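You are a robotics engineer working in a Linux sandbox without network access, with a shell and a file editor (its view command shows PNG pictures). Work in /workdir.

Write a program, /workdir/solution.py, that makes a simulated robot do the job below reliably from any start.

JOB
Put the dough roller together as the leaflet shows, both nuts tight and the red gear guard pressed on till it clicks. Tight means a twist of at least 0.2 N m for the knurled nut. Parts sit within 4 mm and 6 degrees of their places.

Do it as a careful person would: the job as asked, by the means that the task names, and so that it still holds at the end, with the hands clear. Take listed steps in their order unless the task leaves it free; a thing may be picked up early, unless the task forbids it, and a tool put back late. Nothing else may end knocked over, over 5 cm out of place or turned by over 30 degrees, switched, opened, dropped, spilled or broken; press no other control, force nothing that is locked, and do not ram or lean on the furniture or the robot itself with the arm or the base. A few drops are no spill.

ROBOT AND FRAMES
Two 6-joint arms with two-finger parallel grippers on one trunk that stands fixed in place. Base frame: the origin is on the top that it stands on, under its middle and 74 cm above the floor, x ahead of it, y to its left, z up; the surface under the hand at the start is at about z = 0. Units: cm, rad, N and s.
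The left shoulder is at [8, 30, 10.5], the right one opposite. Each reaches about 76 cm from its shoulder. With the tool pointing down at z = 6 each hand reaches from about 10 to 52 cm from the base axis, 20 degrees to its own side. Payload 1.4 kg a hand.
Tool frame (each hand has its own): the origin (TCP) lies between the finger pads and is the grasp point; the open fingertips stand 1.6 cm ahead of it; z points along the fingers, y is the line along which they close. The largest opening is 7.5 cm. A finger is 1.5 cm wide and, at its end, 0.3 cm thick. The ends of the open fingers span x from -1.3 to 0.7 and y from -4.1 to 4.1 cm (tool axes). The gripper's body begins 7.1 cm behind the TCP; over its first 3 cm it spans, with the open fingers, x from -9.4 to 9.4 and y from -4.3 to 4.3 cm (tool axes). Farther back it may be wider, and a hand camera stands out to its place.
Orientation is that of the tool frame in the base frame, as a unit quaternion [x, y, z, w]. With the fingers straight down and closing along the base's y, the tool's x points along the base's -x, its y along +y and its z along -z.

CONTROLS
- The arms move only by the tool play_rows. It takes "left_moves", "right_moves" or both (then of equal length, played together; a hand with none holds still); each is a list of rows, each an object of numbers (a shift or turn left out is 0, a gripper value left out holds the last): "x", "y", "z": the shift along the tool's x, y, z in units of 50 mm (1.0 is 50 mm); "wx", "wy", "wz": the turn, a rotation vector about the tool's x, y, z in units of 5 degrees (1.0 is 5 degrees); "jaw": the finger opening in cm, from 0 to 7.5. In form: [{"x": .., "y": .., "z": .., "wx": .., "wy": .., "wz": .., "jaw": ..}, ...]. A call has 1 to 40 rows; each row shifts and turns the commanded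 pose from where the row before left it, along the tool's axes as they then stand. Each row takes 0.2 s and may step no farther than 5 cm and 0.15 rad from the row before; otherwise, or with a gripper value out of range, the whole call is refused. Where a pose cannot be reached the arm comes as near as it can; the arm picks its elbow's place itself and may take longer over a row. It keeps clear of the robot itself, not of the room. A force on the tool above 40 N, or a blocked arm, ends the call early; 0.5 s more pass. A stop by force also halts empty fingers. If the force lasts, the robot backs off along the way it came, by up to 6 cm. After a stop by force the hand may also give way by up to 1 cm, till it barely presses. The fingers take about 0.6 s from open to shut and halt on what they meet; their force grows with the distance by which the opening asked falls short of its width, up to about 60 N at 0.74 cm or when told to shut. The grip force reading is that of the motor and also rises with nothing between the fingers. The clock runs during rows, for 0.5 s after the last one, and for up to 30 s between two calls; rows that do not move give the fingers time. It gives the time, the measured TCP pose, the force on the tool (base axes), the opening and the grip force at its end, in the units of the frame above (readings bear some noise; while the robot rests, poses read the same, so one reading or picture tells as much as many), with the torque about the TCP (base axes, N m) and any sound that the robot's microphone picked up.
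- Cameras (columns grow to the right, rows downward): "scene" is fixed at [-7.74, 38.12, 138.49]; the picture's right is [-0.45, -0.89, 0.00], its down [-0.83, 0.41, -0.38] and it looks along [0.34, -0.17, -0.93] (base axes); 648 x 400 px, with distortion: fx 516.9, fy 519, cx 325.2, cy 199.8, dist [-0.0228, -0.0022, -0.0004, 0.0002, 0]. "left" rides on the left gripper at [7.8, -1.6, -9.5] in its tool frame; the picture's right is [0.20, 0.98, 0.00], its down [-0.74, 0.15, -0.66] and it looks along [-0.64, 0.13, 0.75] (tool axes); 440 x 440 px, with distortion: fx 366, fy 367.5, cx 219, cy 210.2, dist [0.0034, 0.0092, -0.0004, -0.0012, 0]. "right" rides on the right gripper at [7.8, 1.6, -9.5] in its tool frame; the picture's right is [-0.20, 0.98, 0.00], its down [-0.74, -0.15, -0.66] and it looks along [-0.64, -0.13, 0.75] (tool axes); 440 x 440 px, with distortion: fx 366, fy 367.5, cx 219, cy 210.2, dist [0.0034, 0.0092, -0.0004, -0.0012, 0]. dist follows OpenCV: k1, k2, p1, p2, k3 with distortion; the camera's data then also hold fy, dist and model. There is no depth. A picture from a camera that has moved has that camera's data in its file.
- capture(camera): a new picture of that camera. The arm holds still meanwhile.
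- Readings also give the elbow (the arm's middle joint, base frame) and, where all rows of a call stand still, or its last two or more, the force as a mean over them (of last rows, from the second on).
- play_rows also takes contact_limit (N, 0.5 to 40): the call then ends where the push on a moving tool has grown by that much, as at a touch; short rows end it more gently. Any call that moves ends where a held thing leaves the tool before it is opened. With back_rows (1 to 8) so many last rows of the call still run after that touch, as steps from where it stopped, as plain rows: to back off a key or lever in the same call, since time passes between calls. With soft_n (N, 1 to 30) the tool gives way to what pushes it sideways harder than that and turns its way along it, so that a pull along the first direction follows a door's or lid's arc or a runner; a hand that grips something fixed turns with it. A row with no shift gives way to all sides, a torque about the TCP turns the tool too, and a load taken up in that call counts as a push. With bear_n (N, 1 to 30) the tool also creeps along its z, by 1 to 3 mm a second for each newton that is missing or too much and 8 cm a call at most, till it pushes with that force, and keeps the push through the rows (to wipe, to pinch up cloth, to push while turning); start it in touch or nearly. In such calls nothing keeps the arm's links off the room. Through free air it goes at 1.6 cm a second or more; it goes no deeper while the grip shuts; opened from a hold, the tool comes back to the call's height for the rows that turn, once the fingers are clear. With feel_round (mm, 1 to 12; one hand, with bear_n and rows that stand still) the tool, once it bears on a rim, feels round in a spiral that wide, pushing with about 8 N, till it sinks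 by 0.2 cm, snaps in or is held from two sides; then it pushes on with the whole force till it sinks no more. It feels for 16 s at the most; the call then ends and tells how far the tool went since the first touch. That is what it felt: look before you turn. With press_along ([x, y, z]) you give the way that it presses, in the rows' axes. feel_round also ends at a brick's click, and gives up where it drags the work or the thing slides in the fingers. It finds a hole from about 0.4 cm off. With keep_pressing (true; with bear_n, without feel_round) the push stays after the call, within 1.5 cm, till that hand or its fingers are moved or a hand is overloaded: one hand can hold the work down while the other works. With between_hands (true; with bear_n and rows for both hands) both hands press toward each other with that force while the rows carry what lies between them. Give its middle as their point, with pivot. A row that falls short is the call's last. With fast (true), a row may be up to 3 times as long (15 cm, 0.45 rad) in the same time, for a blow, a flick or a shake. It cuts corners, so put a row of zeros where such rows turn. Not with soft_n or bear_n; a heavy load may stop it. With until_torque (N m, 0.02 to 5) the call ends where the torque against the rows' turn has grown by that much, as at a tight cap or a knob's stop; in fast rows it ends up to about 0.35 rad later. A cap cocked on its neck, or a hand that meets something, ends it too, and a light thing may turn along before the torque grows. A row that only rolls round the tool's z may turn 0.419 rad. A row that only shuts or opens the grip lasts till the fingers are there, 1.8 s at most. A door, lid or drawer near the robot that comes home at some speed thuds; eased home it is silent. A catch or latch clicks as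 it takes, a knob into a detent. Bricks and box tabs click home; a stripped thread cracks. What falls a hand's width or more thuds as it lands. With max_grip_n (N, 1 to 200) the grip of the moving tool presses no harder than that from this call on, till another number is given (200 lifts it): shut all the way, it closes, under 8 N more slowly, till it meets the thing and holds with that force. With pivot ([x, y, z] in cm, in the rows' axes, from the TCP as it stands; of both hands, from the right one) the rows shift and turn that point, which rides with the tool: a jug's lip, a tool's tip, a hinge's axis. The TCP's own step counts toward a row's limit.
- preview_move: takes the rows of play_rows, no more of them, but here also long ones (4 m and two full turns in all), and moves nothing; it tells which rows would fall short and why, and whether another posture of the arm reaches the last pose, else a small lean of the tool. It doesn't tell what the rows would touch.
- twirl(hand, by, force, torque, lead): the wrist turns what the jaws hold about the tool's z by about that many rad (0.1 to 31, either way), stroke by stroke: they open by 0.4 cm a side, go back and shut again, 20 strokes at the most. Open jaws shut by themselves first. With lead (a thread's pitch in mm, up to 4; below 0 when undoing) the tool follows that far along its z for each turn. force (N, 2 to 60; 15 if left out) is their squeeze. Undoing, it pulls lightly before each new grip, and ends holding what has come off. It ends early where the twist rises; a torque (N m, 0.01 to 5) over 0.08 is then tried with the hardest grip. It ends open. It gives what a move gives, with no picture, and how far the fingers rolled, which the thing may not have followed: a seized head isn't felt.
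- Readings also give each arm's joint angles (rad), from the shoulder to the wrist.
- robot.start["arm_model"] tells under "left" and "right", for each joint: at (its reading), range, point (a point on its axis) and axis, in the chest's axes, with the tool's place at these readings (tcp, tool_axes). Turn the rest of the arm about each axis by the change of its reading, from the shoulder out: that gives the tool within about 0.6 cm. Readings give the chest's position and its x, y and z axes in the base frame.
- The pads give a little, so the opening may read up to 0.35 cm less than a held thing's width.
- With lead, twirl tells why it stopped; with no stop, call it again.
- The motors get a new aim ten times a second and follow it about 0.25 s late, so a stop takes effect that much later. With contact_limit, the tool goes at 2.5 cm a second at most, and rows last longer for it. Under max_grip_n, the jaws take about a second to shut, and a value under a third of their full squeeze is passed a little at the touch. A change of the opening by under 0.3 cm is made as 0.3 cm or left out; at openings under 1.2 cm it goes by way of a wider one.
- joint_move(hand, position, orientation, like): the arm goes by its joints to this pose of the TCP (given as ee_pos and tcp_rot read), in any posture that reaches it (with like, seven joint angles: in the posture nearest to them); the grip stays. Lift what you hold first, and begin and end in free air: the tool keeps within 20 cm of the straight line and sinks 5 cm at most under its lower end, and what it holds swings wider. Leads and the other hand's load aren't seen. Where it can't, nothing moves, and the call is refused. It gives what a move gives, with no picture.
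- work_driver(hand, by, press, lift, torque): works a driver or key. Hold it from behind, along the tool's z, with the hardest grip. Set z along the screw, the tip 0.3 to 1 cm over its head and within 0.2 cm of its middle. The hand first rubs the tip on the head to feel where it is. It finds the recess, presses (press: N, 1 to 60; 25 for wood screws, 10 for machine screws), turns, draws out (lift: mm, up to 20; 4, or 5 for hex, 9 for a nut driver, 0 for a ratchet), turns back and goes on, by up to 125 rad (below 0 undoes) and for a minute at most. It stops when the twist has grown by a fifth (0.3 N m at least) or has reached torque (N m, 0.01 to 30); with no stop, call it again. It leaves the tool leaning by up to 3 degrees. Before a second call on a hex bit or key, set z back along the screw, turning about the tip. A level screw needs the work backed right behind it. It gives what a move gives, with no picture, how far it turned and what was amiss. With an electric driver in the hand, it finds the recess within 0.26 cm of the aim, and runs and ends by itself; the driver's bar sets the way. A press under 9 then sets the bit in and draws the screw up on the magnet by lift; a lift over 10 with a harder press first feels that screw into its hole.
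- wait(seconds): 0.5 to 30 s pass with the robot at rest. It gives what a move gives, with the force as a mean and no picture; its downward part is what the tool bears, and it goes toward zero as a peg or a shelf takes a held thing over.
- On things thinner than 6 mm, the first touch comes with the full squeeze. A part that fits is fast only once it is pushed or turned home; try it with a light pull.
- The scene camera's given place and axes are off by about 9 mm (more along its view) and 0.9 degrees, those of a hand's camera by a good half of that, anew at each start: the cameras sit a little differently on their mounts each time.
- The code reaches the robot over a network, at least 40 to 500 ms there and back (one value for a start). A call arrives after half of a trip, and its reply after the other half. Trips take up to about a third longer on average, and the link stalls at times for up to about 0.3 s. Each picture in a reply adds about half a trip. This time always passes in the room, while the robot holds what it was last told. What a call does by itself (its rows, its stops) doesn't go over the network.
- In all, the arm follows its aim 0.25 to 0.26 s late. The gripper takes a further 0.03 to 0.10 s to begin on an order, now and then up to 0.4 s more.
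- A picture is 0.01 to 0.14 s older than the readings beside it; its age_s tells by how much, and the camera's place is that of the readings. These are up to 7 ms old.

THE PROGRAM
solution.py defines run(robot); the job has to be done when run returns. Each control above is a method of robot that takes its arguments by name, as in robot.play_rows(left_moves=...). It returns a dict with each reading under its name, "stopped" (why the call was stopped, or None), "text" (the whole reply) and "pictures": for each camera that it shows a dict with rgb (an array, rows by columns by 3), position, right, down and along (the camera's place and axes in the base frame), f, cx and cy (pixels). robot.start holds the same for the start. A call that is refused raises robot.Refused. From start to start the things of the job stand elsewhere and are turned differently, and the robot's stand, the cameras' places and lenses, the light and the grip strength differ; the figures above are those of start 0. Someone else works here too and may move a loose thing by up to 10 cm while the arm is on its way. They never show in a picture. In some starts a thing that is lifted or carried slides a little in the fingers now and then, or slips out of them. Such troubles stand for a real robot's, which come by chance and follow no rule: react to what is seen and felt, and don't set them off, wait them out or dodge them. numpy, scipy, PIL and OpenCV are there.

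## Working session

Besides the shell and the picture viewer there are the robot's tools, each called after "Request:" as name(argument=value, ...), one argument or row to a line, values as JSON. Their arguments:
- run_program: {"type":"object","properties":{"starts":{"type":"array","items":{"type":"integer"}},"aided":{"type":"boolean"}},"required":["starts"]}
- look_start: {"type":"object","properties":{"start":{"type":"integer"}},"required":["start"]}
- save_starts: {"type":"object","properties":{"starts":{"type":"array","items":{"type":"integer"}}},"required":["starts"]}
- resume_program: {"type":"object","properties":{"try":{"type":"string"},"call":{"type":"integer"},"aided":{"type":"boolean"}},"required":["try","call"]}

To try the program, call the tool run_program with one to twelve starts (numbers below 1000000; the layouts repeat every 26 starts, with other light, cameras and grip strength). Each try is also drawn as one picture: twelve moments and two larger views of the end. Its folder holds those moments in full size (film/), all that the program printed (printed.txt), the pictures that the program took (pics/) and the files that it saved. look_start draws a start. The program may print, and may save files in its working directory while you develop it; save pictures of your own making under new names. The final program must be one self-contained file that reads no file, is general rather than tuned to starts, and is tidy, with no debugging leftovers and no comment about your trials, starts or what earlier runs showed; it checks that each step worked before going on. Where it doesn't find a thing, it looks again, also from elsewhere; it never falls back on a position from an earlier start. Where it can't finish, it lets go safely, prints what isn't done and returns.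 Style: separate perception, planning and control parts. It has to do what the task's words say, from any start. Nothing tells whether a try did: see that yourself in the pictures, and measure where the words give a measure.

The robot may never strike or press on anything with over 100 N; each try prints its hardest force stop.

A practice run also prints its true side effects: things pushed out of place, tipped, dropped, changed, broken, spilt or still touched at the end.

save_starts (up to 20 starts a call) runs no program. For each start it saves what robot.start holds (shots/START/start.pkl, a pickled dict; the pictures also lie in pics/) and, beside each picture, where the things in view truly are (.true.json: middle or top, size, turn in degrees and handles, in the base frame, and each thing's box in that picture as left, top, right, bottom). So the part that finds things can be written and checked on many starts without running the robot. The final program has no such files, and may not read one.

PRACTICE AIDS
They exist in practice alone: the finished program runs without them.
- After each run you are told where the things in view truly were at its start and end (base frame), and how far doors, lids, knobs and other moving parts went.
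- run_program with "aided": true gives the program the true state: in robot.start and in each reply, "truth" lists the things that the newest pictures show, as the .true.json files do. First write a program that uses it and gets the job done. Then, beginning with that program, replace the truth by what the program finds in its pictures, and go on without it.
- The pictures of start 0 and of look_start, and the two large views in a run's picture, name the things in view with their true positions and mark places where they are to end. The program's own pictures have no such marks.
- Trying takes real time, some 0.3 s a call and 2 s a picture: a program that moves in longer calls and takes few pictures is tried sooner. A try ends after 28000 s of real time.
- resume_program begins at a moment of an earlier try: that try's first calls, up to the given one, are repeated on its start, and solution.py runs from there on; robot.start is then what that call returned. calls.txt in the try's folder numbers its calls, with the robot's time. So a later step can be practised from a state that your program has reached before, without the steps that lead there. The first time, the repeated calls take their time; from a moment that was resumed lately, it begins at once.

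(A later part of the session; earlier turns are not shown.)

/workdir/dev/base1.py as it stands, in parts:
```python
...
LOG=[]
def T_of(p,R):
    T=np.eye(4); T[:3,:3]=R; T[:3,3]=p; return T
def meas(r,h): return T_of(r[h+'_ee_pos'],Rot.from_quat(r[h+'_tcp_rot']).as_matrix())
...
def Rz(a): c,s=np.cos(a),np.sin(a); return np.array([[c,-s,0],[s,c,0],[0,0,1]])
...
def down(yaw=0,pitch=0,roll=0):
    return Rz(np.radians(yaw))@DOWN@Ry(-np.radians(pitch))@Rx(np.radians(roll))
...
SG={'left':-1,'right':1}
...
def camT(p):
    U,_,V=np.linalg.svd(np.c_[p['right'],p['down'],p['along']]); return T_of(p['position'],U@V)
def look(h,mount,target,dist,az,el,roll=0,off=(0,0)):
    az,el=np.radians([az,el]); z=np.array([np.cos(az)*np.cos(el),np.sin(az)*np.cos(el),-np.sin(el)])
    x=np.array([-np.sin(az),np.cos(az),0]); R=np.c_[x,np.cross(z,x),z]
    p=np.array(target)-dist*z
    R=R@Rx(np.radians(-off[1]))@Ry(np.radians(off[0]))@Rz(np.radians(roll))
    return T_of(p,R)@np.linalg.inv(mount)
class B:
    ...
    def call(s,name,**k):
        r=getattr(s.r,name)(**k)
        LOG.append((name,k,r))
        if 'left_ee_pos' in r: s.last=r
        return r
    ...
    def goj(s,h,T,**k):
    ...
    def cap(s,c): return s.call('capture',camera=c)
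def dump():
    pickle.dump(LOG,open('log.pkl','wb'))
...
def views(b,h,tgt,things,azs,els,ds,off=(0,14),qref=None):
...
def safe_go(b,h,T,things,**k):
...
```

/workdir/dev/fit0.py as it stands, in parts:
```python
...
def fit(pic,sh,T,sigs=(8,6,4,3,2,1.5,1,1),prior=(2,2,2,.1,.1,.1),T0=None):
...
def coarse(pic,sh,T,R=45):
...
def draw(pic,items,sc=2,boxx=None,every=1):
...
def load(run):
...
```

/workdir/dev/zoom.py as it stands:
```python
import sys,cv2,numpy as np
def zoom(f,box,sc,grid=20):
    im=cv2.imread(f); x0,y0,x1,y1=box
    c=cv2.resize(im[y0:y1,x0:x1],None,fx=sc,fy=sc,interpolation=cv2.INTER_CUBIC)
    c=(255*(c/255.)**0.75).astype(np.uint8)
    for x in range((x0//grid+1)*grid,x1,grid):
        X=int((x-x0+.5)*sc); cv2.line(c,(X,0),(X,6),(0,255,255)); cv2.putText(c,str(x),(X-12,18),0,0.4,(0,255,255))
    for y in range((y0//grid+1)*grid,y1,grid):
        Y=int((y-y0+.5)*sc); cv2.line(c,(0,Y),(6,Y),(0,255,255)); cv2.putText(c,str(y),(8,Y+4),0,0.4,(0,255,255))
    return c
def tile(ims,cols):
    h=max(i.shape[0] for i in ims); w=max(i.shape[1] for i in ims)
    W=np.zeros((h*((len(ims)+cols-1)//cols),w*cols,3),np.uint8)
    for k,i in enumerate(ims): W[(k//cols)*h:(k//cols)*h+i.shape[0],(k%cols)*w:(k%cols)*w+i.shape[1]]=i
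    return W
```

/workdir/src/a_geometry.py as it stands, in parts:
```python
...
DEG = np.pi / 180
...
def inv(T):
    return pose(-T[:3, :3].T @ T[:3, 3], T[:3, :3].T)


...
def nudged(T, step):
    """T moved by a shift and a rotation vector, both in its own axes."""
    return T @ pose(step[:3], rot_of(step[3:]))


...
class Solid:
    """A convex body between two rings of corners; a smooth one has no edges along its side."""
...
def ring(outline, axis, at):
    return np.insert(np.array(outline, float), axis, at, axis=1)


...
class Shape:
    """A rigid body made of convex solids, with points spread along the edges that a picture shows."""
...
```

```bash
cd /workdir; cat > exp/e4.py <<'EOF'
def run(robot):
    b=B(robot); th=robot.start['truth']
    def find(n):
        return [t for t in th if t['name']==n]
    try:
        for h in ('left','right'):
            b.goj(h,T_of([38,-30*SG[h],24],down(0,30)),quiet=True)
        for h in ('left','right'):
            b.goj(h,T_of([22,-48*SG[h],15],down(-50*SG[h],0)),quiet=True)
            for j in (6,4.5,3,1.5,0,7.5):
                b.call('play_rows',**{h+'_moves':[{'jaw':j},{},{}]}); b.cap(h); print(h,j,b.last[h+'_opening'],b.last[h+'_grasp_force'])
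            b.goj(h,T_of([20,-55*SG[h],24],down(-60*SG[h],30)),quiet=True)
        th=b.cap('scene')['truth']
        h='right'; b.goj(h,T_of([38,-30*SG[h],24],down(0,30)),quiet=True)
        for n in ('short bearing','tall bearing','knurled nut'):
            t=min(find(n),key=lambda t:abs(np.hypot(t['centre'][0]-6,t['centre'][1]+30)-30))
            az0=np.degrees(np.arctan2(t['centre'][1]+30,t['centre'][0]-6))
            for az,el,d,roll,T in views(b,h,t['centre'],[u for u in th if u is not t],az0+np.array([-90,-45,0,45,90]),(25,55),(18,19.5),off=(0,5)):
                if safe_go(b,h,T,[u for u in th if u is not t]): b.cap(h); print(h,len(LOG),n,az,el,d,roll)
        b.goj(h,T_of([38,-30*SG[h],24],down(0,30)),quiet=True)
        b.goj(h,T_of([38,-14,30],down(75,55)),quiet=True)
        h='left'; b.goj(h,T_of([38,-30*SG[h],24],down(0,30)),quiet=True)
        for yaw in (-90,-45,0,45,80):
            b.goj(h,T_of([38,12,22],down(-30,25)@Rz(np.radians(yaw))),quiet=True); b.cap('right')
        t=find('gear guard')[0]; az0=np.degrees(np.arctan2(t['centre'][1]-30,t['centre'][0]-6))
        for az,el,d,roll,T in views(b,h,t['centre'],th,az0+np.array([-80,-40,0,40,80]),(15,40),(21,24),off=(0,5)):
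            if safe_go(b,h,T,th): b.cap(h); print(h,len(LOG),n,az,el,d,roll)
    finally: dump()
EOF
cat dev/base1.py exp/e4.py > solution.py
```

```text
(no output)
```

Request:
run_program(
  starts=[21],
  aided=true,
)

```text
start 21: the program ran to its end; ended at 115 s after 98 calls; force stops 0; side effects: none; picture: runs/008_start21/film.png
truly, at the start (base frame, cm): roller frame middle [29.5, 5.1, 6.9], turned -33.0 degrees; short bearing middle [49.0, 0.4, 1.2], turned 172.0 degrees; tall bearing middle [34.1, -46.6, 2.1], turned 151.0 degrees; bearing cap middle [23.2, -15.8, 0.6], turned -175.0 degrees; short bearing middle [23.0, -23.6, 1.2], turned 123.0 degrees; tall bearing middle [13.4, -34.3, 2.1], turned 5.0 degrees; plain roll middle [36.6, 30.9, 4.6], turned -88.0 degrees; handwheel roll middle [45.5, 33.4, 4.6], turned -88.0 degrees; feed plate middle [31.2, -22.7, 2.1], turned -76.0 degrees; feed plate middle [52.8, -29.2, 1.7], turned -67.0 degrees; knurled nut middle [54.6, 11.6, 0.9], turned 48.0 degrees; knurled nut middle [22.6, 23.9, 0.9], turned 73.0 degrees; gear guard middle [35.6, 47.6, 6.0], turned 32.0 degrees; roll rest middle [41.2, 32.1, 2.4], turned -88.0 degrees; plate rest middle [54.0, -20.5, 0.6], turned -111.0 degrees; rolling pin middle [66.6, -53.0, 2.8], turned 0.0 degrees
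truly, at the end (base frame, cm): roller frame middle [29.5, 5.1, 6.9], turned -33.0 degrees; short bearing middle [49.0, 0.4, 1.2], turned 172.0 degrees; tall bearing middle [33.9, -53.5, 2.1], turned -179.0 degrees; bearing cap middle [23.2, -15.8, 0.6], turned -175.0 degrees; short bearing middle [23.0, -23.6, 1.2], turned 123.0 degrees; tall bearing middle [13.4, -34.3, 2.1], turned 5.0 degrees; plain roll middle [36.6, 30.9, 4.6], turned -88.0 degrees; handwheel roll middle [45.5, 33.4, 4.6], turned -88.0 degrees; feed plate middle [31.2, -22.7, 2.1], turned -76.0 degrees; feed plate middle [52.8, -29.2, 1.7], turned -67.0 degrees; knurled nut middle [54.6, 11.6, 0.9], turned 48.0 degrees; knurled nut middle [22.6, 23.9, 0.9], turned 73.0 degrees; gear guard middle [35.6, 47.6, 6.0], turned 32.0 degrees; roll rest middle [41.2, 32.1, 2.4], turned -88.0 degrees; plate rest middle [54.0, -20.5, 0.6], turned -111.0 degrees; leaflet middle [75.0, -0.7, 13.3], turned -89.0 degrees
left 6 6.0 0.0
left 4.5 4.51 0.0
left 3 2.99 0.1
left 1.5 1.5 0.0
left 0 0.0 41.1
left 7.5 7.5 0.1
right 6 6.0 0.1
right 4.5 4.51 0.1
right 3 2.99 0.1
right 1.5 1.5 0.1
right 0 0.0 40.9
right 7.5 7.43 0.1
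right 36 short bearing -69.37012005387382 55 18 -20
right 38 short bearing -24.370120053873823 25 19.5 0
right 40 short bearing -24.370120053873823 55 18 0
right 42 short bearing 20.629879946126177 25 19.5 0
right 44 short bearing 20.629879946126177 55 18 0
right 46 short bearing 65.62987994612618 25 19.5 0
right 48 short bearing 65.62987994612618 55 18 0
right 50 short bearing 110.62987994612618 55 19.5 0
right 52 tall bearing -120.5723568749784 25 18 0
right 54 tall bearing -120.5723568749784 55 18 0
right 56 tall bearing -75.5723568749784 25 18 0
right 58 tall bearing -75.5723568749784 55 18 0
right 60 tall bearing -30.5723568749784 25 18 0
right 62 tall bearing -30.5723568749784 55 18 0
right 64 tall bearing 14.4276431250216 25 18 0
right 66 tall bearing 14.4276431250216 55 18 0
right 68 tall bearing 59.4276431250216 25 18 10
right 70 tall bearing 59.4276431250216 55 18 0
no path
left 86 knurled nut -49.2645122980799 40 21 0
left 88 knurled nut -9.2645122980799 15 21 0
left 90 knurled nut -9.2645122980799 40 21 0
left 92 knurled nut 30.7354877019201 15 21 0
left 94 knurled nut 30.7354877019201 40 21 0
left 96 knurled nut 70.7354877019201 40 21 0
left 99 knurled nut 110.7354877019201 40 24 0
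```

```bash
cd /workdir/dev; python3 - <<'EOF'
from fit0 import *
P=load(8); print([(p.k+1,p.hand[0]) for p in P])
g={p.k+1:p for p in P}
def crop(p,b,sc): 
    x0,y0,x1,y1=b; return cv2.resize((255*(p.rgb[y0:y1,x0:x1,::-1]/255.)**0.6).astype(np.uint8)[::-1,::-1],None,fx=sc,fy=sc,interpolation=cv2.INTER_CUBIC)
ims=[crop(g[k],(150,105,290,245),2.8) for k in (36,38,40,42,44,46,48,50)]
ims+=[crop(g[k],(0,0,440,440),0.89) for k in (54,58)]
ims+=[crop(p,(0,0,440,440),0.89) for p in P if p.hand=='right' and p.k>72]
cv2.imwrite('/tmp/a.png',tile(ims,5))
EOF
```

```text
[(6, 'l'), (8, 'l'), (10, 'l'), (12, 'l'), (14, 'l'), (16, 'l'), (20, 'r'), (22, 'r'), (24, 'r'), (26, 'r'), (28, 'r'), (30, 'r'), (32, 's'), (36, 'r'), (38, 'r'), (40, 'r'), (42, 'r'), (44, 'r'), (46, 'r'), (48, 'r'), (50, 'r'), (52, 'r'), (54, 'r'), (56, 'r'), (58, 'r'), (60, 'r'), (62, 'r'), (64, 'r'), (66, 'r'), (68, 'r'), (70, 'r'), (75, 'r'), (77, 'r'), (79, 'r'), (81, 'r'), (83, 'r'), (86, 'l'), (88, 'l'), (90, 'l'), (92, 'l'), (94, 'l'), (96, 'l'), (99, 'l')]
```

View /tmp/a.png

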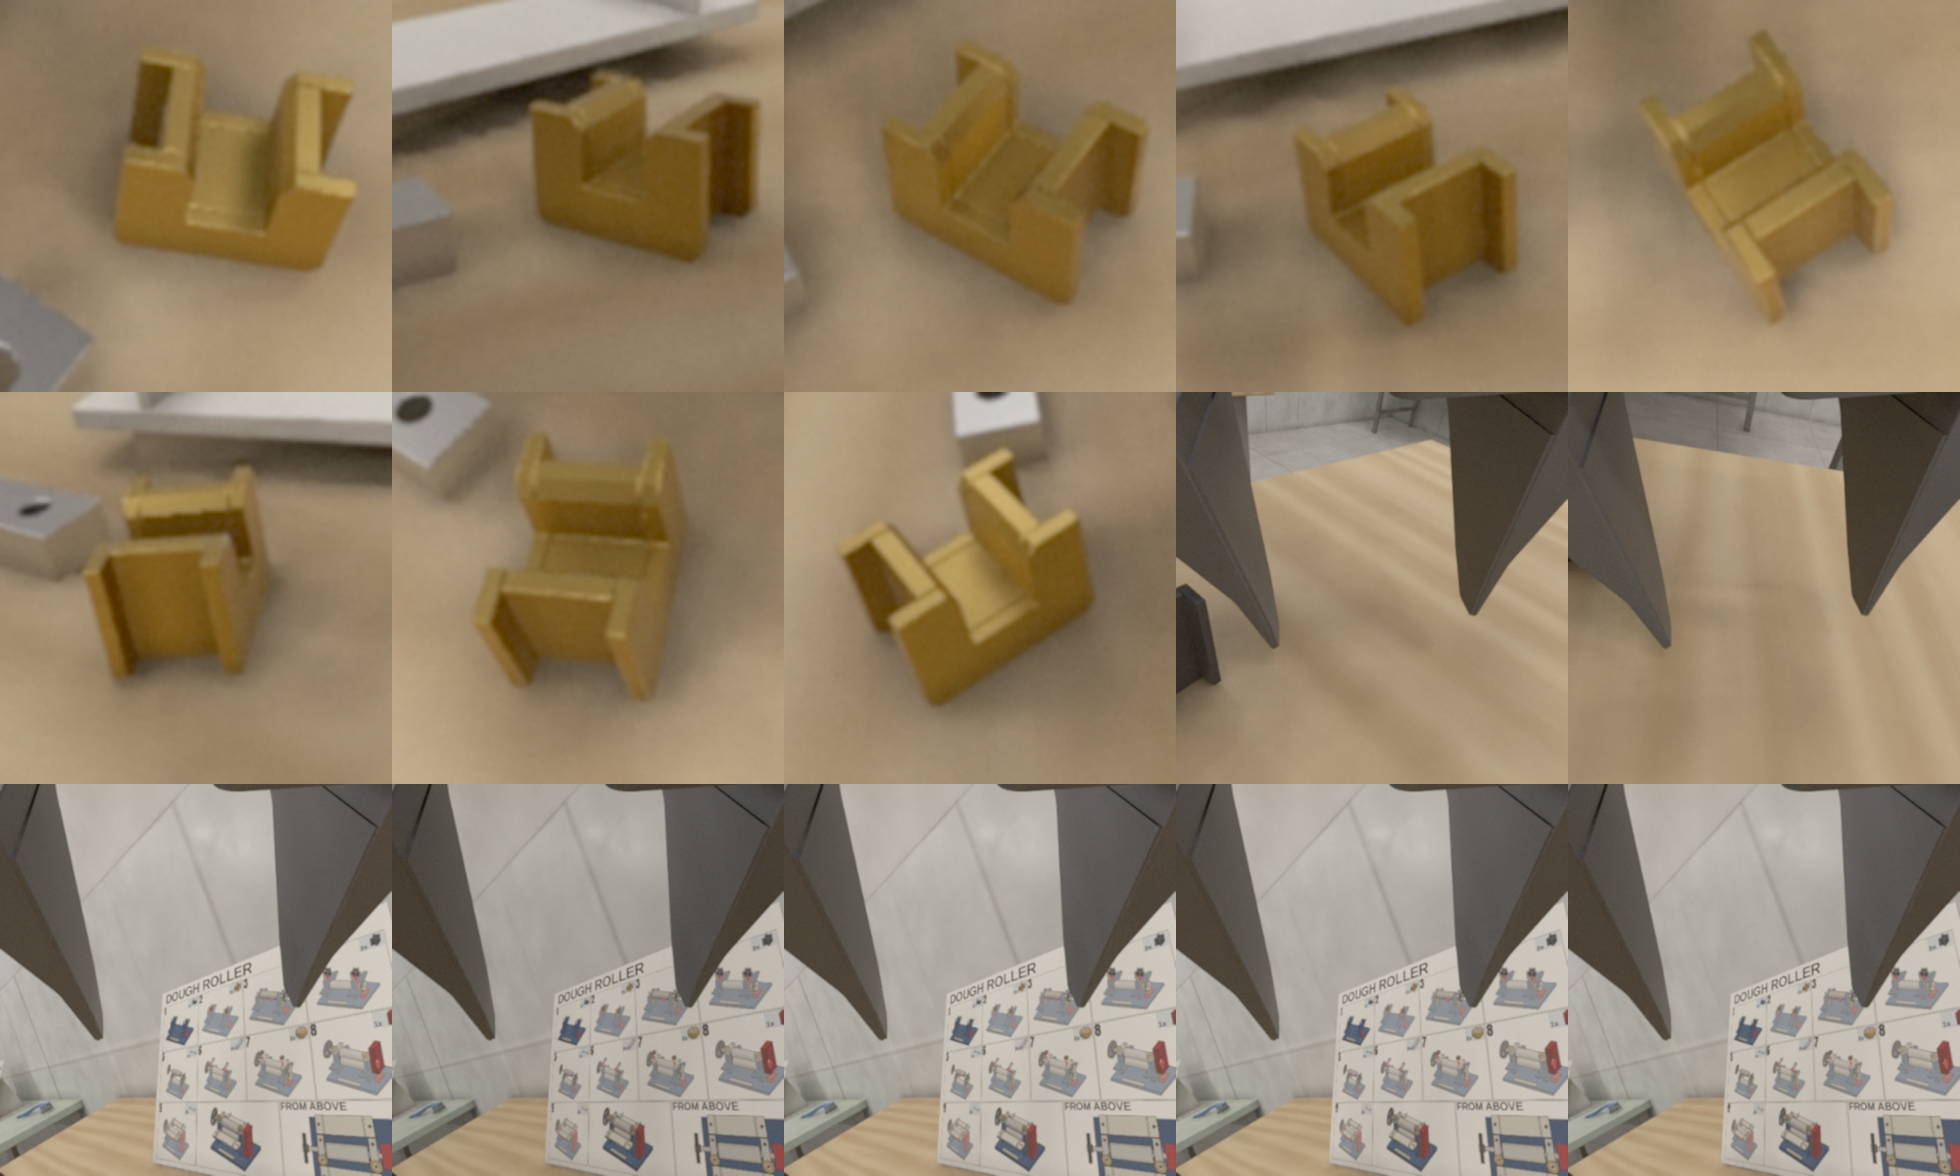

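```bash
cd /workdir/dev; python3 - <<'EOF'
from fit0 import *
import base1
np.set_printoptions(precision=3)
for s in range(0,40):
    st=pickle.load(open(f'../shots/{s}/start.pkl','rb')); o=[]
    for h in ('left','right','scene'):
        p=st['pictures'][h]
        if h=='scene': o.append(f"{p['rgb'].shape[:2]} f{p['f']:.0f} {np.round(p['position']).astype(int)}")
        elif h=='left': o.append(f"{p['rgb'].shape[:2]} f{p['f']:.0f} c{p['cx']:.0f},{p['cy']:.0f} k{p['dist'][0]} {(inv(base1.meas(st,h))@base1.camT(p))[:3,3].round(1)}")
        else: o.append(f"{p['rgb'].shape[:2]} f{p['f']:.0f}")
    print(s,*o)
L=pickle.load(open(glob.glob('../runs/008*/log.pkl')[0],'rb'))
for n,k,r in L[70:76]:
    if n=='play_rows': print(list(k),r['right_ee_pos'],r['left_ee_pos'],[v for a,v in r.items() if not a.startswith(('left_','right_','chest','truth','pict','text','time','stopped')) and 'allow' not in a])
EOF
```

```text
0 (440, 440) f366 c219,210 k0.0034 [ 7.8 -1.7 -9.5] (440, 440) f366 (400, 648) f517 [ -8  38 138]
1 (440, 440) f366 c219,210 k0.0034 [ 7.8 -1.5 -9.5] (440, 440) f366 (400, 648) f493 [ 13  28 117]
2 (440, 440) f366 c219,210 k0.0034 [ 7.8 -1.7 -9.5] (440, 440) f366 (400, 648) f418 [ 19  22 106]
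3 (440, 440) f366 c219,210 k0.0034 [ 7.7 -1.7 -9.5] (440, 440) f366 (400, 648) f488 [ 13  23 119]
4 (440, 440) f366 c219,210 k0.0034 [ 7.8 -1.5 -9.5] (440, 440) f366 (400, 648) f345 [ 19  14 118]
5 (440, 440) f366 c219,210 k0.0034 [ 7.7 -1.6 -9.5] (440, 440) f366 (400, 648) f517 [-15  17 144]
6 (440, 440) f366 c219,210 k0.0034 [ 7.8 -1.7 -9.4] (440, 440) f366 (400, 648) f517 [ -8  10 144]
7 (440, 440) f366 c219,210 k0.0034 [ 7.8 -1.6 -9.5] (440, 440) f366 (400, 648) f404 [  7   0 114]
8 (440, 440) f366 c219,210 k0.0034 [ 7.7 -1.6 -9.5] (440, 440) f366 (400, 648) f353 [ 19   2 111]
9 (440, 440) f366 c219,210 k0.0034 [ 7.7 -1.5 -9.5] (440, 440) f366 (400, 648) f517 [ -4 -36 140]
10 (440, 440) f366 c219,210 k0.0034 [ 7.7 -1.6 -9.5] (440, 440) f366 (400, 648) f364 [ 14  37 110]
11 (440, 440) f366 c219,210 k0.0034 [ 7.7 -1.6 -9.5] (440, 440) f366 (400, 648) f426 [ 16  28 116]
12 (440, 440) f366 c219,210 k0.0034 [ 7.7 -1.6 -9.5] (440, 440) f366 (400, 648) f369 [ 22  24 114]
13 (440, 440) f366 c219,210 k0.0034 [ 7.9 -1.5 -9.5] (440, 440) f366 (400, 648) f517 [-16  54 150]
14 (440, 440) f366 c219,210 k0.0034 [ 7.8 -1.7 -9.5] (440, 440) f366 (400, 648) f346 [ 23 -12 110]
15 (440, 440) f366 c219,210 k0.0034 [ 7.7 -1.7 -9.5] (440, 440) f366 (400, 648) f454 [  5  23 119]
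16 (440, 440) f366 c219,210 k0.0034 [ 7.7 -1.5 -9.5] (440, 440) f366 (400, 648) f410 [  1  -7 107]
17 (440, 440) f366 c219,210 k0.0034 [ 7.7 -1.7 -9.4] (440, 440) f366 (400, 648) f517 [ -5  51 149]
18 (440, 440) f366 c219,210 k0.0034 [ 7.9 -1.5 -9.5] (440, 440) f366 (400, 648) f517 [-13   7 150]
19 (440, 440) f366 c219,210 k0.0034 [ 7.7 -1.6 -9.5] (440, 440) f366 (400, 648) f353 [ 41  29 108]
20 (440, 440) f366 c219,210 k0.0034 [ 7.8 -1.7 -9.5] (440, 440) f366 (400, 648) f370 [15 47 90]
21 (440, 440) f366 c219,210 k0.0034 [ 7.7 -1.6 -9.5] (440, 440) f366 (400, 648) f469 [ 17  15 113]
22 (440, 440) f366 c219,210 k0.0034 [ 7.8 -1.5 -9.5] (440, 440) f366 (400, 648) f471 [ 21   9 109]
23 (440, 440) f366 c219,210 k0.0034 [ 7.7 -1.6 -9.5] (440, 440) f366 (400, 648) f517 [  4  -8 154]
24 (440, 440) f366 c219,210 k0.0034 [ 7.8 -1.5 -9.5] (440, 440) f366 (400, 648) f324 [ 19  -1 111]
25 (440, 440) f366 c219,210 k0.0034 [ 7.7 -1.6 -9.5] (440, 440) f366 (400, 648) f373 [  9   6 114]
26 (440, 440) f366 c219,210 k0.0034 [ 7.9 -1.7 -9.5] (440, 440) f366 (400, 648) f517 [ -3  24 142]
27 (440, 440) f366 c219,210 k0.0034 [ 7.9 -1.6 -9.5] (440, 440) f366 (400, 648) f496 [ 10  23 116]
28 (440, 440) f366 c219,210 k0.0034 [ 7.8 -1.7 -9.4] (440, 440) f366 (400, 648) f517 [  1  14 138]
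29 (440, 440) f366 c219,210 k0.0034 [ 7.8 -1.6 -9.4] (440, 440) f366 (400, 648) f473 [  7  46 115]
30 (440, 440) f366 c219,210 k0.0034 [ 7.8 -1.7 -9.5] (440, 440) f366 (400, 648) f410 [ 20  34 118]
31 (440, 440) f366 c219,210 k0.0034 [ 7.8 -1.7 -9.5] (440, 440) f366 (400, 648) f412 [ 12  21 115]
32 (440, 440) f366 c219,210 k0.0034 [ 7.9 -1.6 -9.5] (440, 440) f366 (400, 648) f473 [  7  15 113]
33 (440, 440) f366 c219,210 k0.0034 [ 7.7 -1.6 -9.5] (440, 440) f366 (400, 648) f402 [ 12  -7 116]
34 (440, 440) f366 c219,210 k0.0034 [ 7.7 -1.7 -9.5] (440, 440) f366 (400, 648) f370 [ 18   9 112]
35 (440, 440) f366 c219,210 k0.0034 [ 7.8 -1.6 -9.5] (440, 440) f366 (400, 648) f517 [ -4 -35 140]
36 (440, 440) f366 c219,210 k0.0034 [ 7.9 -1.6 -9.5] (440, 440) f366 (400, 648) f517 [  1  39 143]
37 (440, 440) f366 c219,210 k0.0034 [ 7.7 -1.7 -9.5] (440, 440) f366 (400, 648) f517 [-19  41 141]
38 (440, 440) f366 c219,210 k0.0034 [ 7.7 -1.6 -9.4] (440, 440) f366 (400, 648) f354 [ 17   1 114]
39 (440, 440) f366 c219,210 k0.0034 [ 7.7 -1.6 -9.5] (440, 440) f366 (400, 648) f388 [  0  27 121]
['right_moves'] [39.94, -37.12, 18.65] [20.18, 54.78, 23.87] []
['right_moves'] [47.37, -22.67, 24.61] [20.17, 54.78, 23.88] []
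['left_moves'] [47.42, -22.71, 24.71] [38.07, 30.06, 24.06] []
['left_moves'] [47.42, -22.7, 24.72] [38.05, 12.05, 22.18] []
['left_moves'] [47.42, -22.7, 24.72] [37.99, 11.9, 22.12] []
```

```bash
cd /workdir/dev; python3 - <<'EOF'
from fit0 import *
import base1
np.set_printoptions(precision=2)
L=pickle.load(open(glob.glob('../runs/008*/log.pkl')[0],'rb'))
cmd={h:base1.meas(L[0][2],h) for h in ('left','right')}
for i,(n,k,r) in enumerate(L):
    if n=='play_rows':
        for h in cmd:
            if h+'_moves' in k:
                for w in k[h+'_moves']: cmd[h]=nudged(cmd[h],np.r_[[5*w.get(a,0) for a in 'xyz'],[5*DEG*w.get('w'+a,0) for a in 'xyz']])
                e=base1.meas(r,h)[:3,3]-cmd[h][:3,3]
                x=[(a,v) for a,v in r.items() if not a.startswith(('left_','right_','chest','truth','pict','text','time')) and 'allow' not in a and v]
                if x or (h=='right' and i in (33,35,45,49,51,69)): print(i,h,len(k[h+'_moves']),e,x)
EOF
```

```text
33 right 5 [ 0.21 -0.22  0.13] []
40 right 8 [0.86 1.63 1.61] [('right hand out of reach, approached as far as the arm can', "row 5 (row 5: the arm would meet the robot's body; short by 0.7 cm and 0.122 rad)")]
```

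```bash
cd /workdir; cat > exp/e5.py <<'EOF'
def run(robot):
    b=B(robot); th=robot.start['truth']
    try:
        for h in ('left','right'):
            b.goj(h,T_of([38,-30*SG[h],24],down(0,30)),quiet=True)
        tgt=np.array([27,8,21])
        T=look('right',b.mount['right'],tgt,34,70,5,off=(0,5)); b.goj('right',T)
        for yaw in (-110,-65,-20,25,70):
            b.goj('left',T_of([27,8,16],down(yaw)),jaw=3 if yaw in(-65,25) else 7.5); b.cap('right')
        b.goj('left',T_of([27,10,22],down(-90,60)),jaw=7.5); b.cap('right')
        b.goj('left',T_of([38,30,24],down(0,30)),quiet=True)
        h='right'; b.goj(h,T_of([38,-30,24],down(0,30)),quiet=True)
        for n in ('tall bearing','tall bearing','knurled nut'):
            th=b.cap('scene')['truth']
            t=min([t for t in th if t['name']==n],key=lambda t:abs(np.hypot(t['centre'][0]-6,t['centre'][1]+30)-36))
            az0=np.degrees(np.arctan2(t['centre'][1]+30,t['centre'][0]-6))
            for az,el,d,roll,T in views(b,h,t['centre'],[u for u in th if u is not t],az0+np.array([-50,0,50]),(20,55),(18,19.5),off=(0,5)):
                if safe_go(b,h,T,[u for u in th if u is not t]): b.cap(h); print(h,len(LOG),n,az,el,d,roll)
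            b.goj(h,T_of([20,-55,24],down(-60,30)))
    finally: dump()
EOF
cat dev/base1.py exp/e5.py > solution.py
```

```text
(no output)
```

Request:
run_program(
  starts=[3],
  aided=true,
)

```text
start 3: the program ran to its end; ended at 62 s after 36 calls; force stops 0; side effects: none; picture: runs/009_start3/film.png
truly, at the start (base frame, cm): roller frame middle [29.1, 38.1, 6.9], turned -89.0 degrees; short bearing middle [10.3, 45.5, 1.2], turned -170.0 degrees; tall bearing middle [5.6, 15.6, 2.1], turned -82.0 degrees; bearing cap middle [26.9, 1.5, 0.6], turned 131.0 degrees; short bearing middle [11.3, 21.7, 1.2], turned -155.0 degrees; tall bearing middle [11.0, -2.8, 2.1], turned 135.0 degrees; bearing cap middle [35.3, -9.5, 0.6], turned 52.0 degrees; plain roll middle [34.9, 63.7, 4.6], turned -82.0 degrees; handwheel roll middle [43.5, 67.1, 4.6], turned -82.0 degrees; feed plate middle [50.2, 9.4, 2.0], turned 31.0 degrees; feed plate middle [48.0, 29.5, 0.9], turned 64.0 degrees; knurled nut middle [22.0, 69.6, 0.9], turned -155.0 degrees; knurled nut middle [12.0, 55.5, 0.9], turned -93.0 degrees; gear guard middle [27.4, 68.1, 6.0], turned -171.0 degrees; rolling pin middle [61.6, -23.0, 2.8], turned 0.0 degrees; plate rest middle [44.8, 7.1, 0.6], turned -82.0 degrees
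truly, at the end (base frame, cm): roller frame middle [29.1, 38.1, 6.9], turned -89.0 degrees; short bearing middle [10.3, 45.5, 1.2], turned -170.0 degrees; tall bearing middle [5.6, 15.6, 2.1], turned -82.0 degrees; bearing cap middle [26.9, 1.5, 0.6], turned 131.0 degrees; short bearing middle [11.3, 21.7, 1.2], turned -155.0 degrees; tall bearing middle [18.7, -0.5, 2.1], turned 144.0 degrees; bearing cap middle [35.3, -9.5, 0.6], turned 52.0 degrees; plain roll middle [34.9, 63.7, 4.6], turned -82.0 degrees; handwheel roll middle [43.5, 67.1, 4.6], turned -82.0 degrees; feed plate middle [50.2, 9.4, 2.0], turned 31.0 degrees; feed plate middle [48.0, 29.5, 0.9], turned 64.0 degrees; knurled nut middle [22.0, 69.6, 0.9], turned -155.0 degrees; knurled nut middle [12.0, 55.5, 0.9], turned -93.0 degrees; gear guard middle [27.4, 68.1, 6.0], turned -171.0 degrees; plate rest middle [44.8, 7.1, 0.6], turned -82.0 degrees; leaflet middle [69.5, 40.7, 13.3], turned -80.0 degrees
go right [ 19.67 -12.18  23.78] err [ 0.09 -0.05 -0.01] [-0.23  0.24 -0.33] dq [-0.12  0.3  -0.23  0.2   0.2   0.15] None [0.3, -1.1, -1.0] t 6.0 []
go left [27.  8. 16.] err [ 0.12 -0.01 -0.03] [-0.09 -0.07  0.05] dq [-0.17 -0.01  0.08 -0.16 -0.1  -0.06] None [1.7, -1.1, -0.2] t 9.8 []
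go left [27.  8. 16.] err [-0.07 -0.01  0.03] [-0.32 -0.07 -0.09] dq [ 0.15 -0.41  0.32 -0.28 -0.1  -0.05] None [-0.9, 1.5, -0.1] t 11.9 []
go left [27.  8. 16.] err [-0.08 -0.18 -0.09] [ 0.17  0.32 -0.62] dq [ 0.29  0.46 -0.36  0.21 -0.22 -0.39] None [-1.3, 2.8, -1.4] t 14.1 []
go left [27.  8. 16.] err [-0.05 -0.13 -0.09] [ 0.09  0.14 -0.51] dq [ 0.21  0.3  -0.03 -0.02 -0.1  -0.27] None [-1.9, 1.8, -2.1] t 16.2 []
go left [27.  8. 16.] err [ 0.01 -0.01 -0.12] [ 0.31  0.36 -0.36] dq [ 0.06  0.46 -0.3   0.32  0.13 -0.27] None [-2.0, 0.9, -2.0] t 18.3 []
go left [27. 10. 22.] err [-0.04 -0.    0.01] [0.38 0.33 0.09] dq [ 0.14  0.21 -0.38  0.45  0.26  0.29] None [0.8, -0.4, 0.4] t 24.1 []
right 21 tall bearing 79.58397169242929 55 19.5 110
right 24 tall bearing 129.5839716924293 20 18 20
go right [ 20. -55.  24.] err [ 0.07 -0.08 -0.27] [0.11 0.   0.3 ] dq [-0.01 -0.02  0.67 -0.65 -0.17 -0.2 ] None [0.9, -0.4, -0.2] t 44.9 []
right 28 tall bearing 66.70771246519375 20 18 0
right 30 tall bearing 66.70771246519375 55 18 0
right 32 tall bearing 116.70771246519375 20 18 0
right 34 tall bearing 116.70771246519375 55 18 10
go right [ 20. -55.  24.] err [ 0.05  0.19 -0.13] [-0.05  0.32  0.05] dq [ 0.39 -0.3   0.55 -0.14  0.34  0.2 ] None [1.0, -2.9, 3.3] t 61.3 []
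go right [ 20. -55.  24.] err [ 0.07  0.2  -0.15] [0.03 0.31 0.22] dq [ 0.5  -0.3   0.55 -0.02  0.34  0.2 ] None [0.2, 0.5, 0.8] t 62.3 []
```

```bash
cd /workdir/dev; python3 - <<'EOF'
from fit0 import *
P=load(9); print([(p.k+1,p.hand[0]) for p in P])
def crop(p,b,sc): 
    x0,y0,x1,y1=b; return cv2.resize((255*(p.rgb[y0:y1,x0:x1,::-1]/255.)**0.5).astype(np.uint8)[::-1,::-1],None,fx=sc,fy=sc,interpolation=cv2.INTER_CUBIC)
ims=[crop(p,(110,90,350,370),2.5) for p in P[:6]]
cv2.imwrite('/tmp/a.png',tile(ims,3))
EOF
```

```text
[(6, 'r'), (8, 'r'), (10, 'r'), (12, 'r'), (14, 'r'), (16, 'r'), (19, 's'), (21, 'r'), (24, 'r'), (26, 's'), (28, 'r'), (30, 'r'), (32, 'r'), (34, 'r'), (36, 's')]
```

View /tmp/a.png

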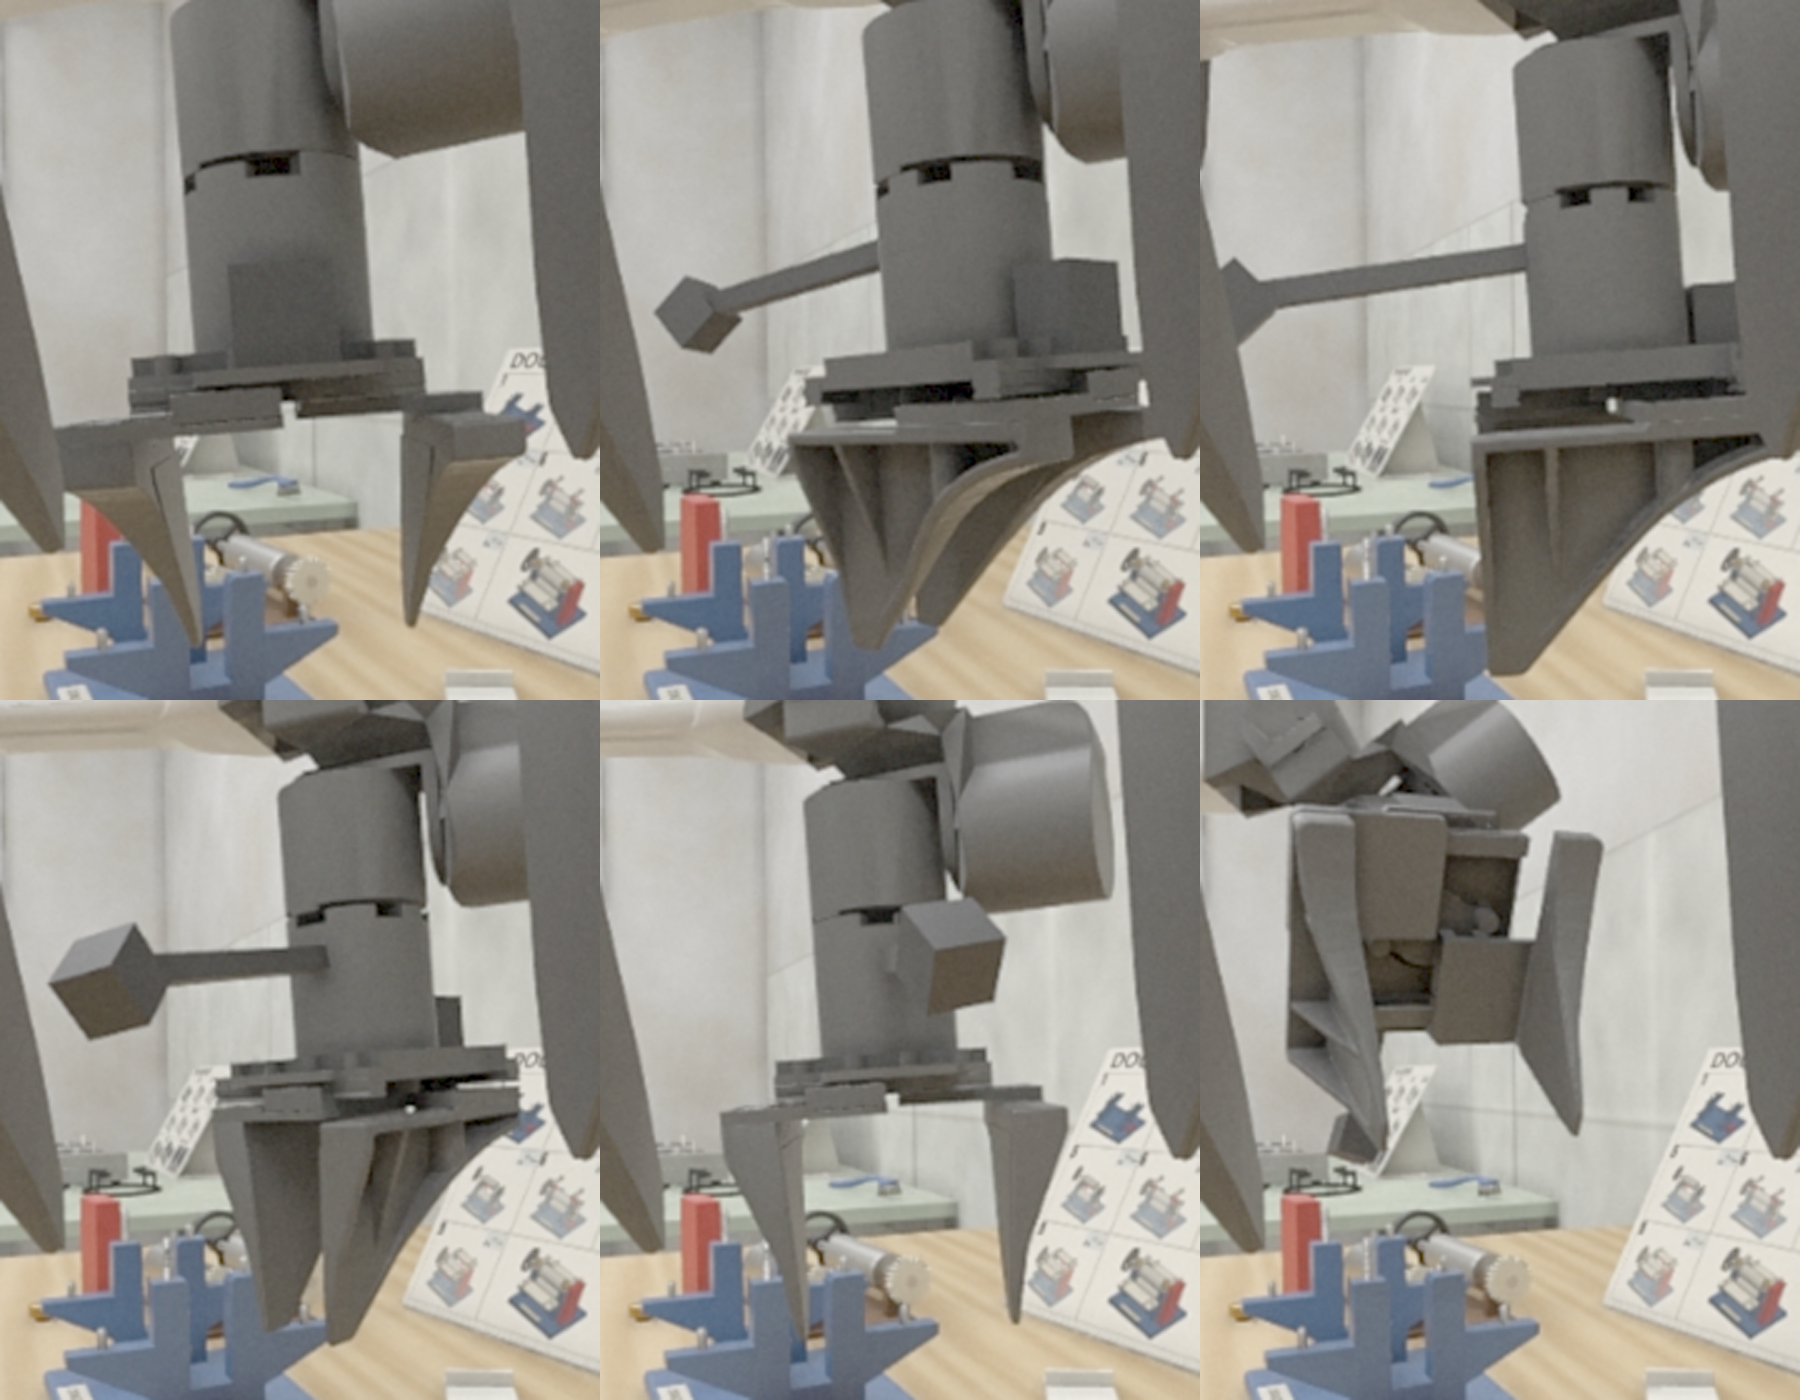

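```bash
cd /workdir/dev; cat > m_finger.py <<'EOF'
from fit0 import *
import base1
ZS=['z0','z1','z2','z3']
PG=dict(z0=1.6,z1=-0.6,z2=-3,z3=-5.4, a0=-0.6,a1=-2.3,a2=-4.5,a3=-8.5, b0=0.5,b1=0.6,b2=0.6,b3=0.6, t0=0.3,t1=0.8,t2=1.6,t3=2.6, i0=0,i1=0,i2=0,i3=0, u0=0.3,u1=0.8,u2=1.6,u3=2.6)
def fingers(p,op,like=None):
    S=[]
    for s in (-1,1):
        R=[ring([(p[f'a{k}'],s*(op/2+p[f'i{k}'])),(p[f'b{k}'],s*(op/2+p[f'i{k}'])),(p[f'b{k}'],s*(op/2+p[f't{k}'])),(p[f'a{k}'],s*(op/2+p[f'u{k}']))],2,p[f'z{k}']) for k in range(4)]
        S+=[Solid(a,b,'hand') for a,b in zip(R,R[1:])]
    return Shape(S,spacing=0.1,like=like)
if __name__=='__main__':
    P=load(8)[:12]; ims=[]
    for p in (P[5],P[2],P[8]):
        p.mask[:]=False; M=base1.meas(p.read,p.hand); sh=fingers(PG,p.read[p.hand+'_opening']); ims.append(draw(p,[(sh,inv(p.T)@M)],1.5))
    P=load(9)
    for p in (P[0],P[2],P[4]):
        p.mask[:]=False; M=base1.meas(p.read,'left'); sh=fingers(PG,p.read['left_opening']); T=coarse(p,sh,inv(p.T)@M,25); T,s=fit(p,sh,T,(4,3,2),prior=(.5,.5,.5,.03,.03,.03)); ims.append(draw(p,[(sh,T)],3,(120,70,340,290),2))
    cv2.imwrite('/tmp/a.png',tile(ims,3))
EOF
python3 m_finger.py
```

```text
(no output)
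```

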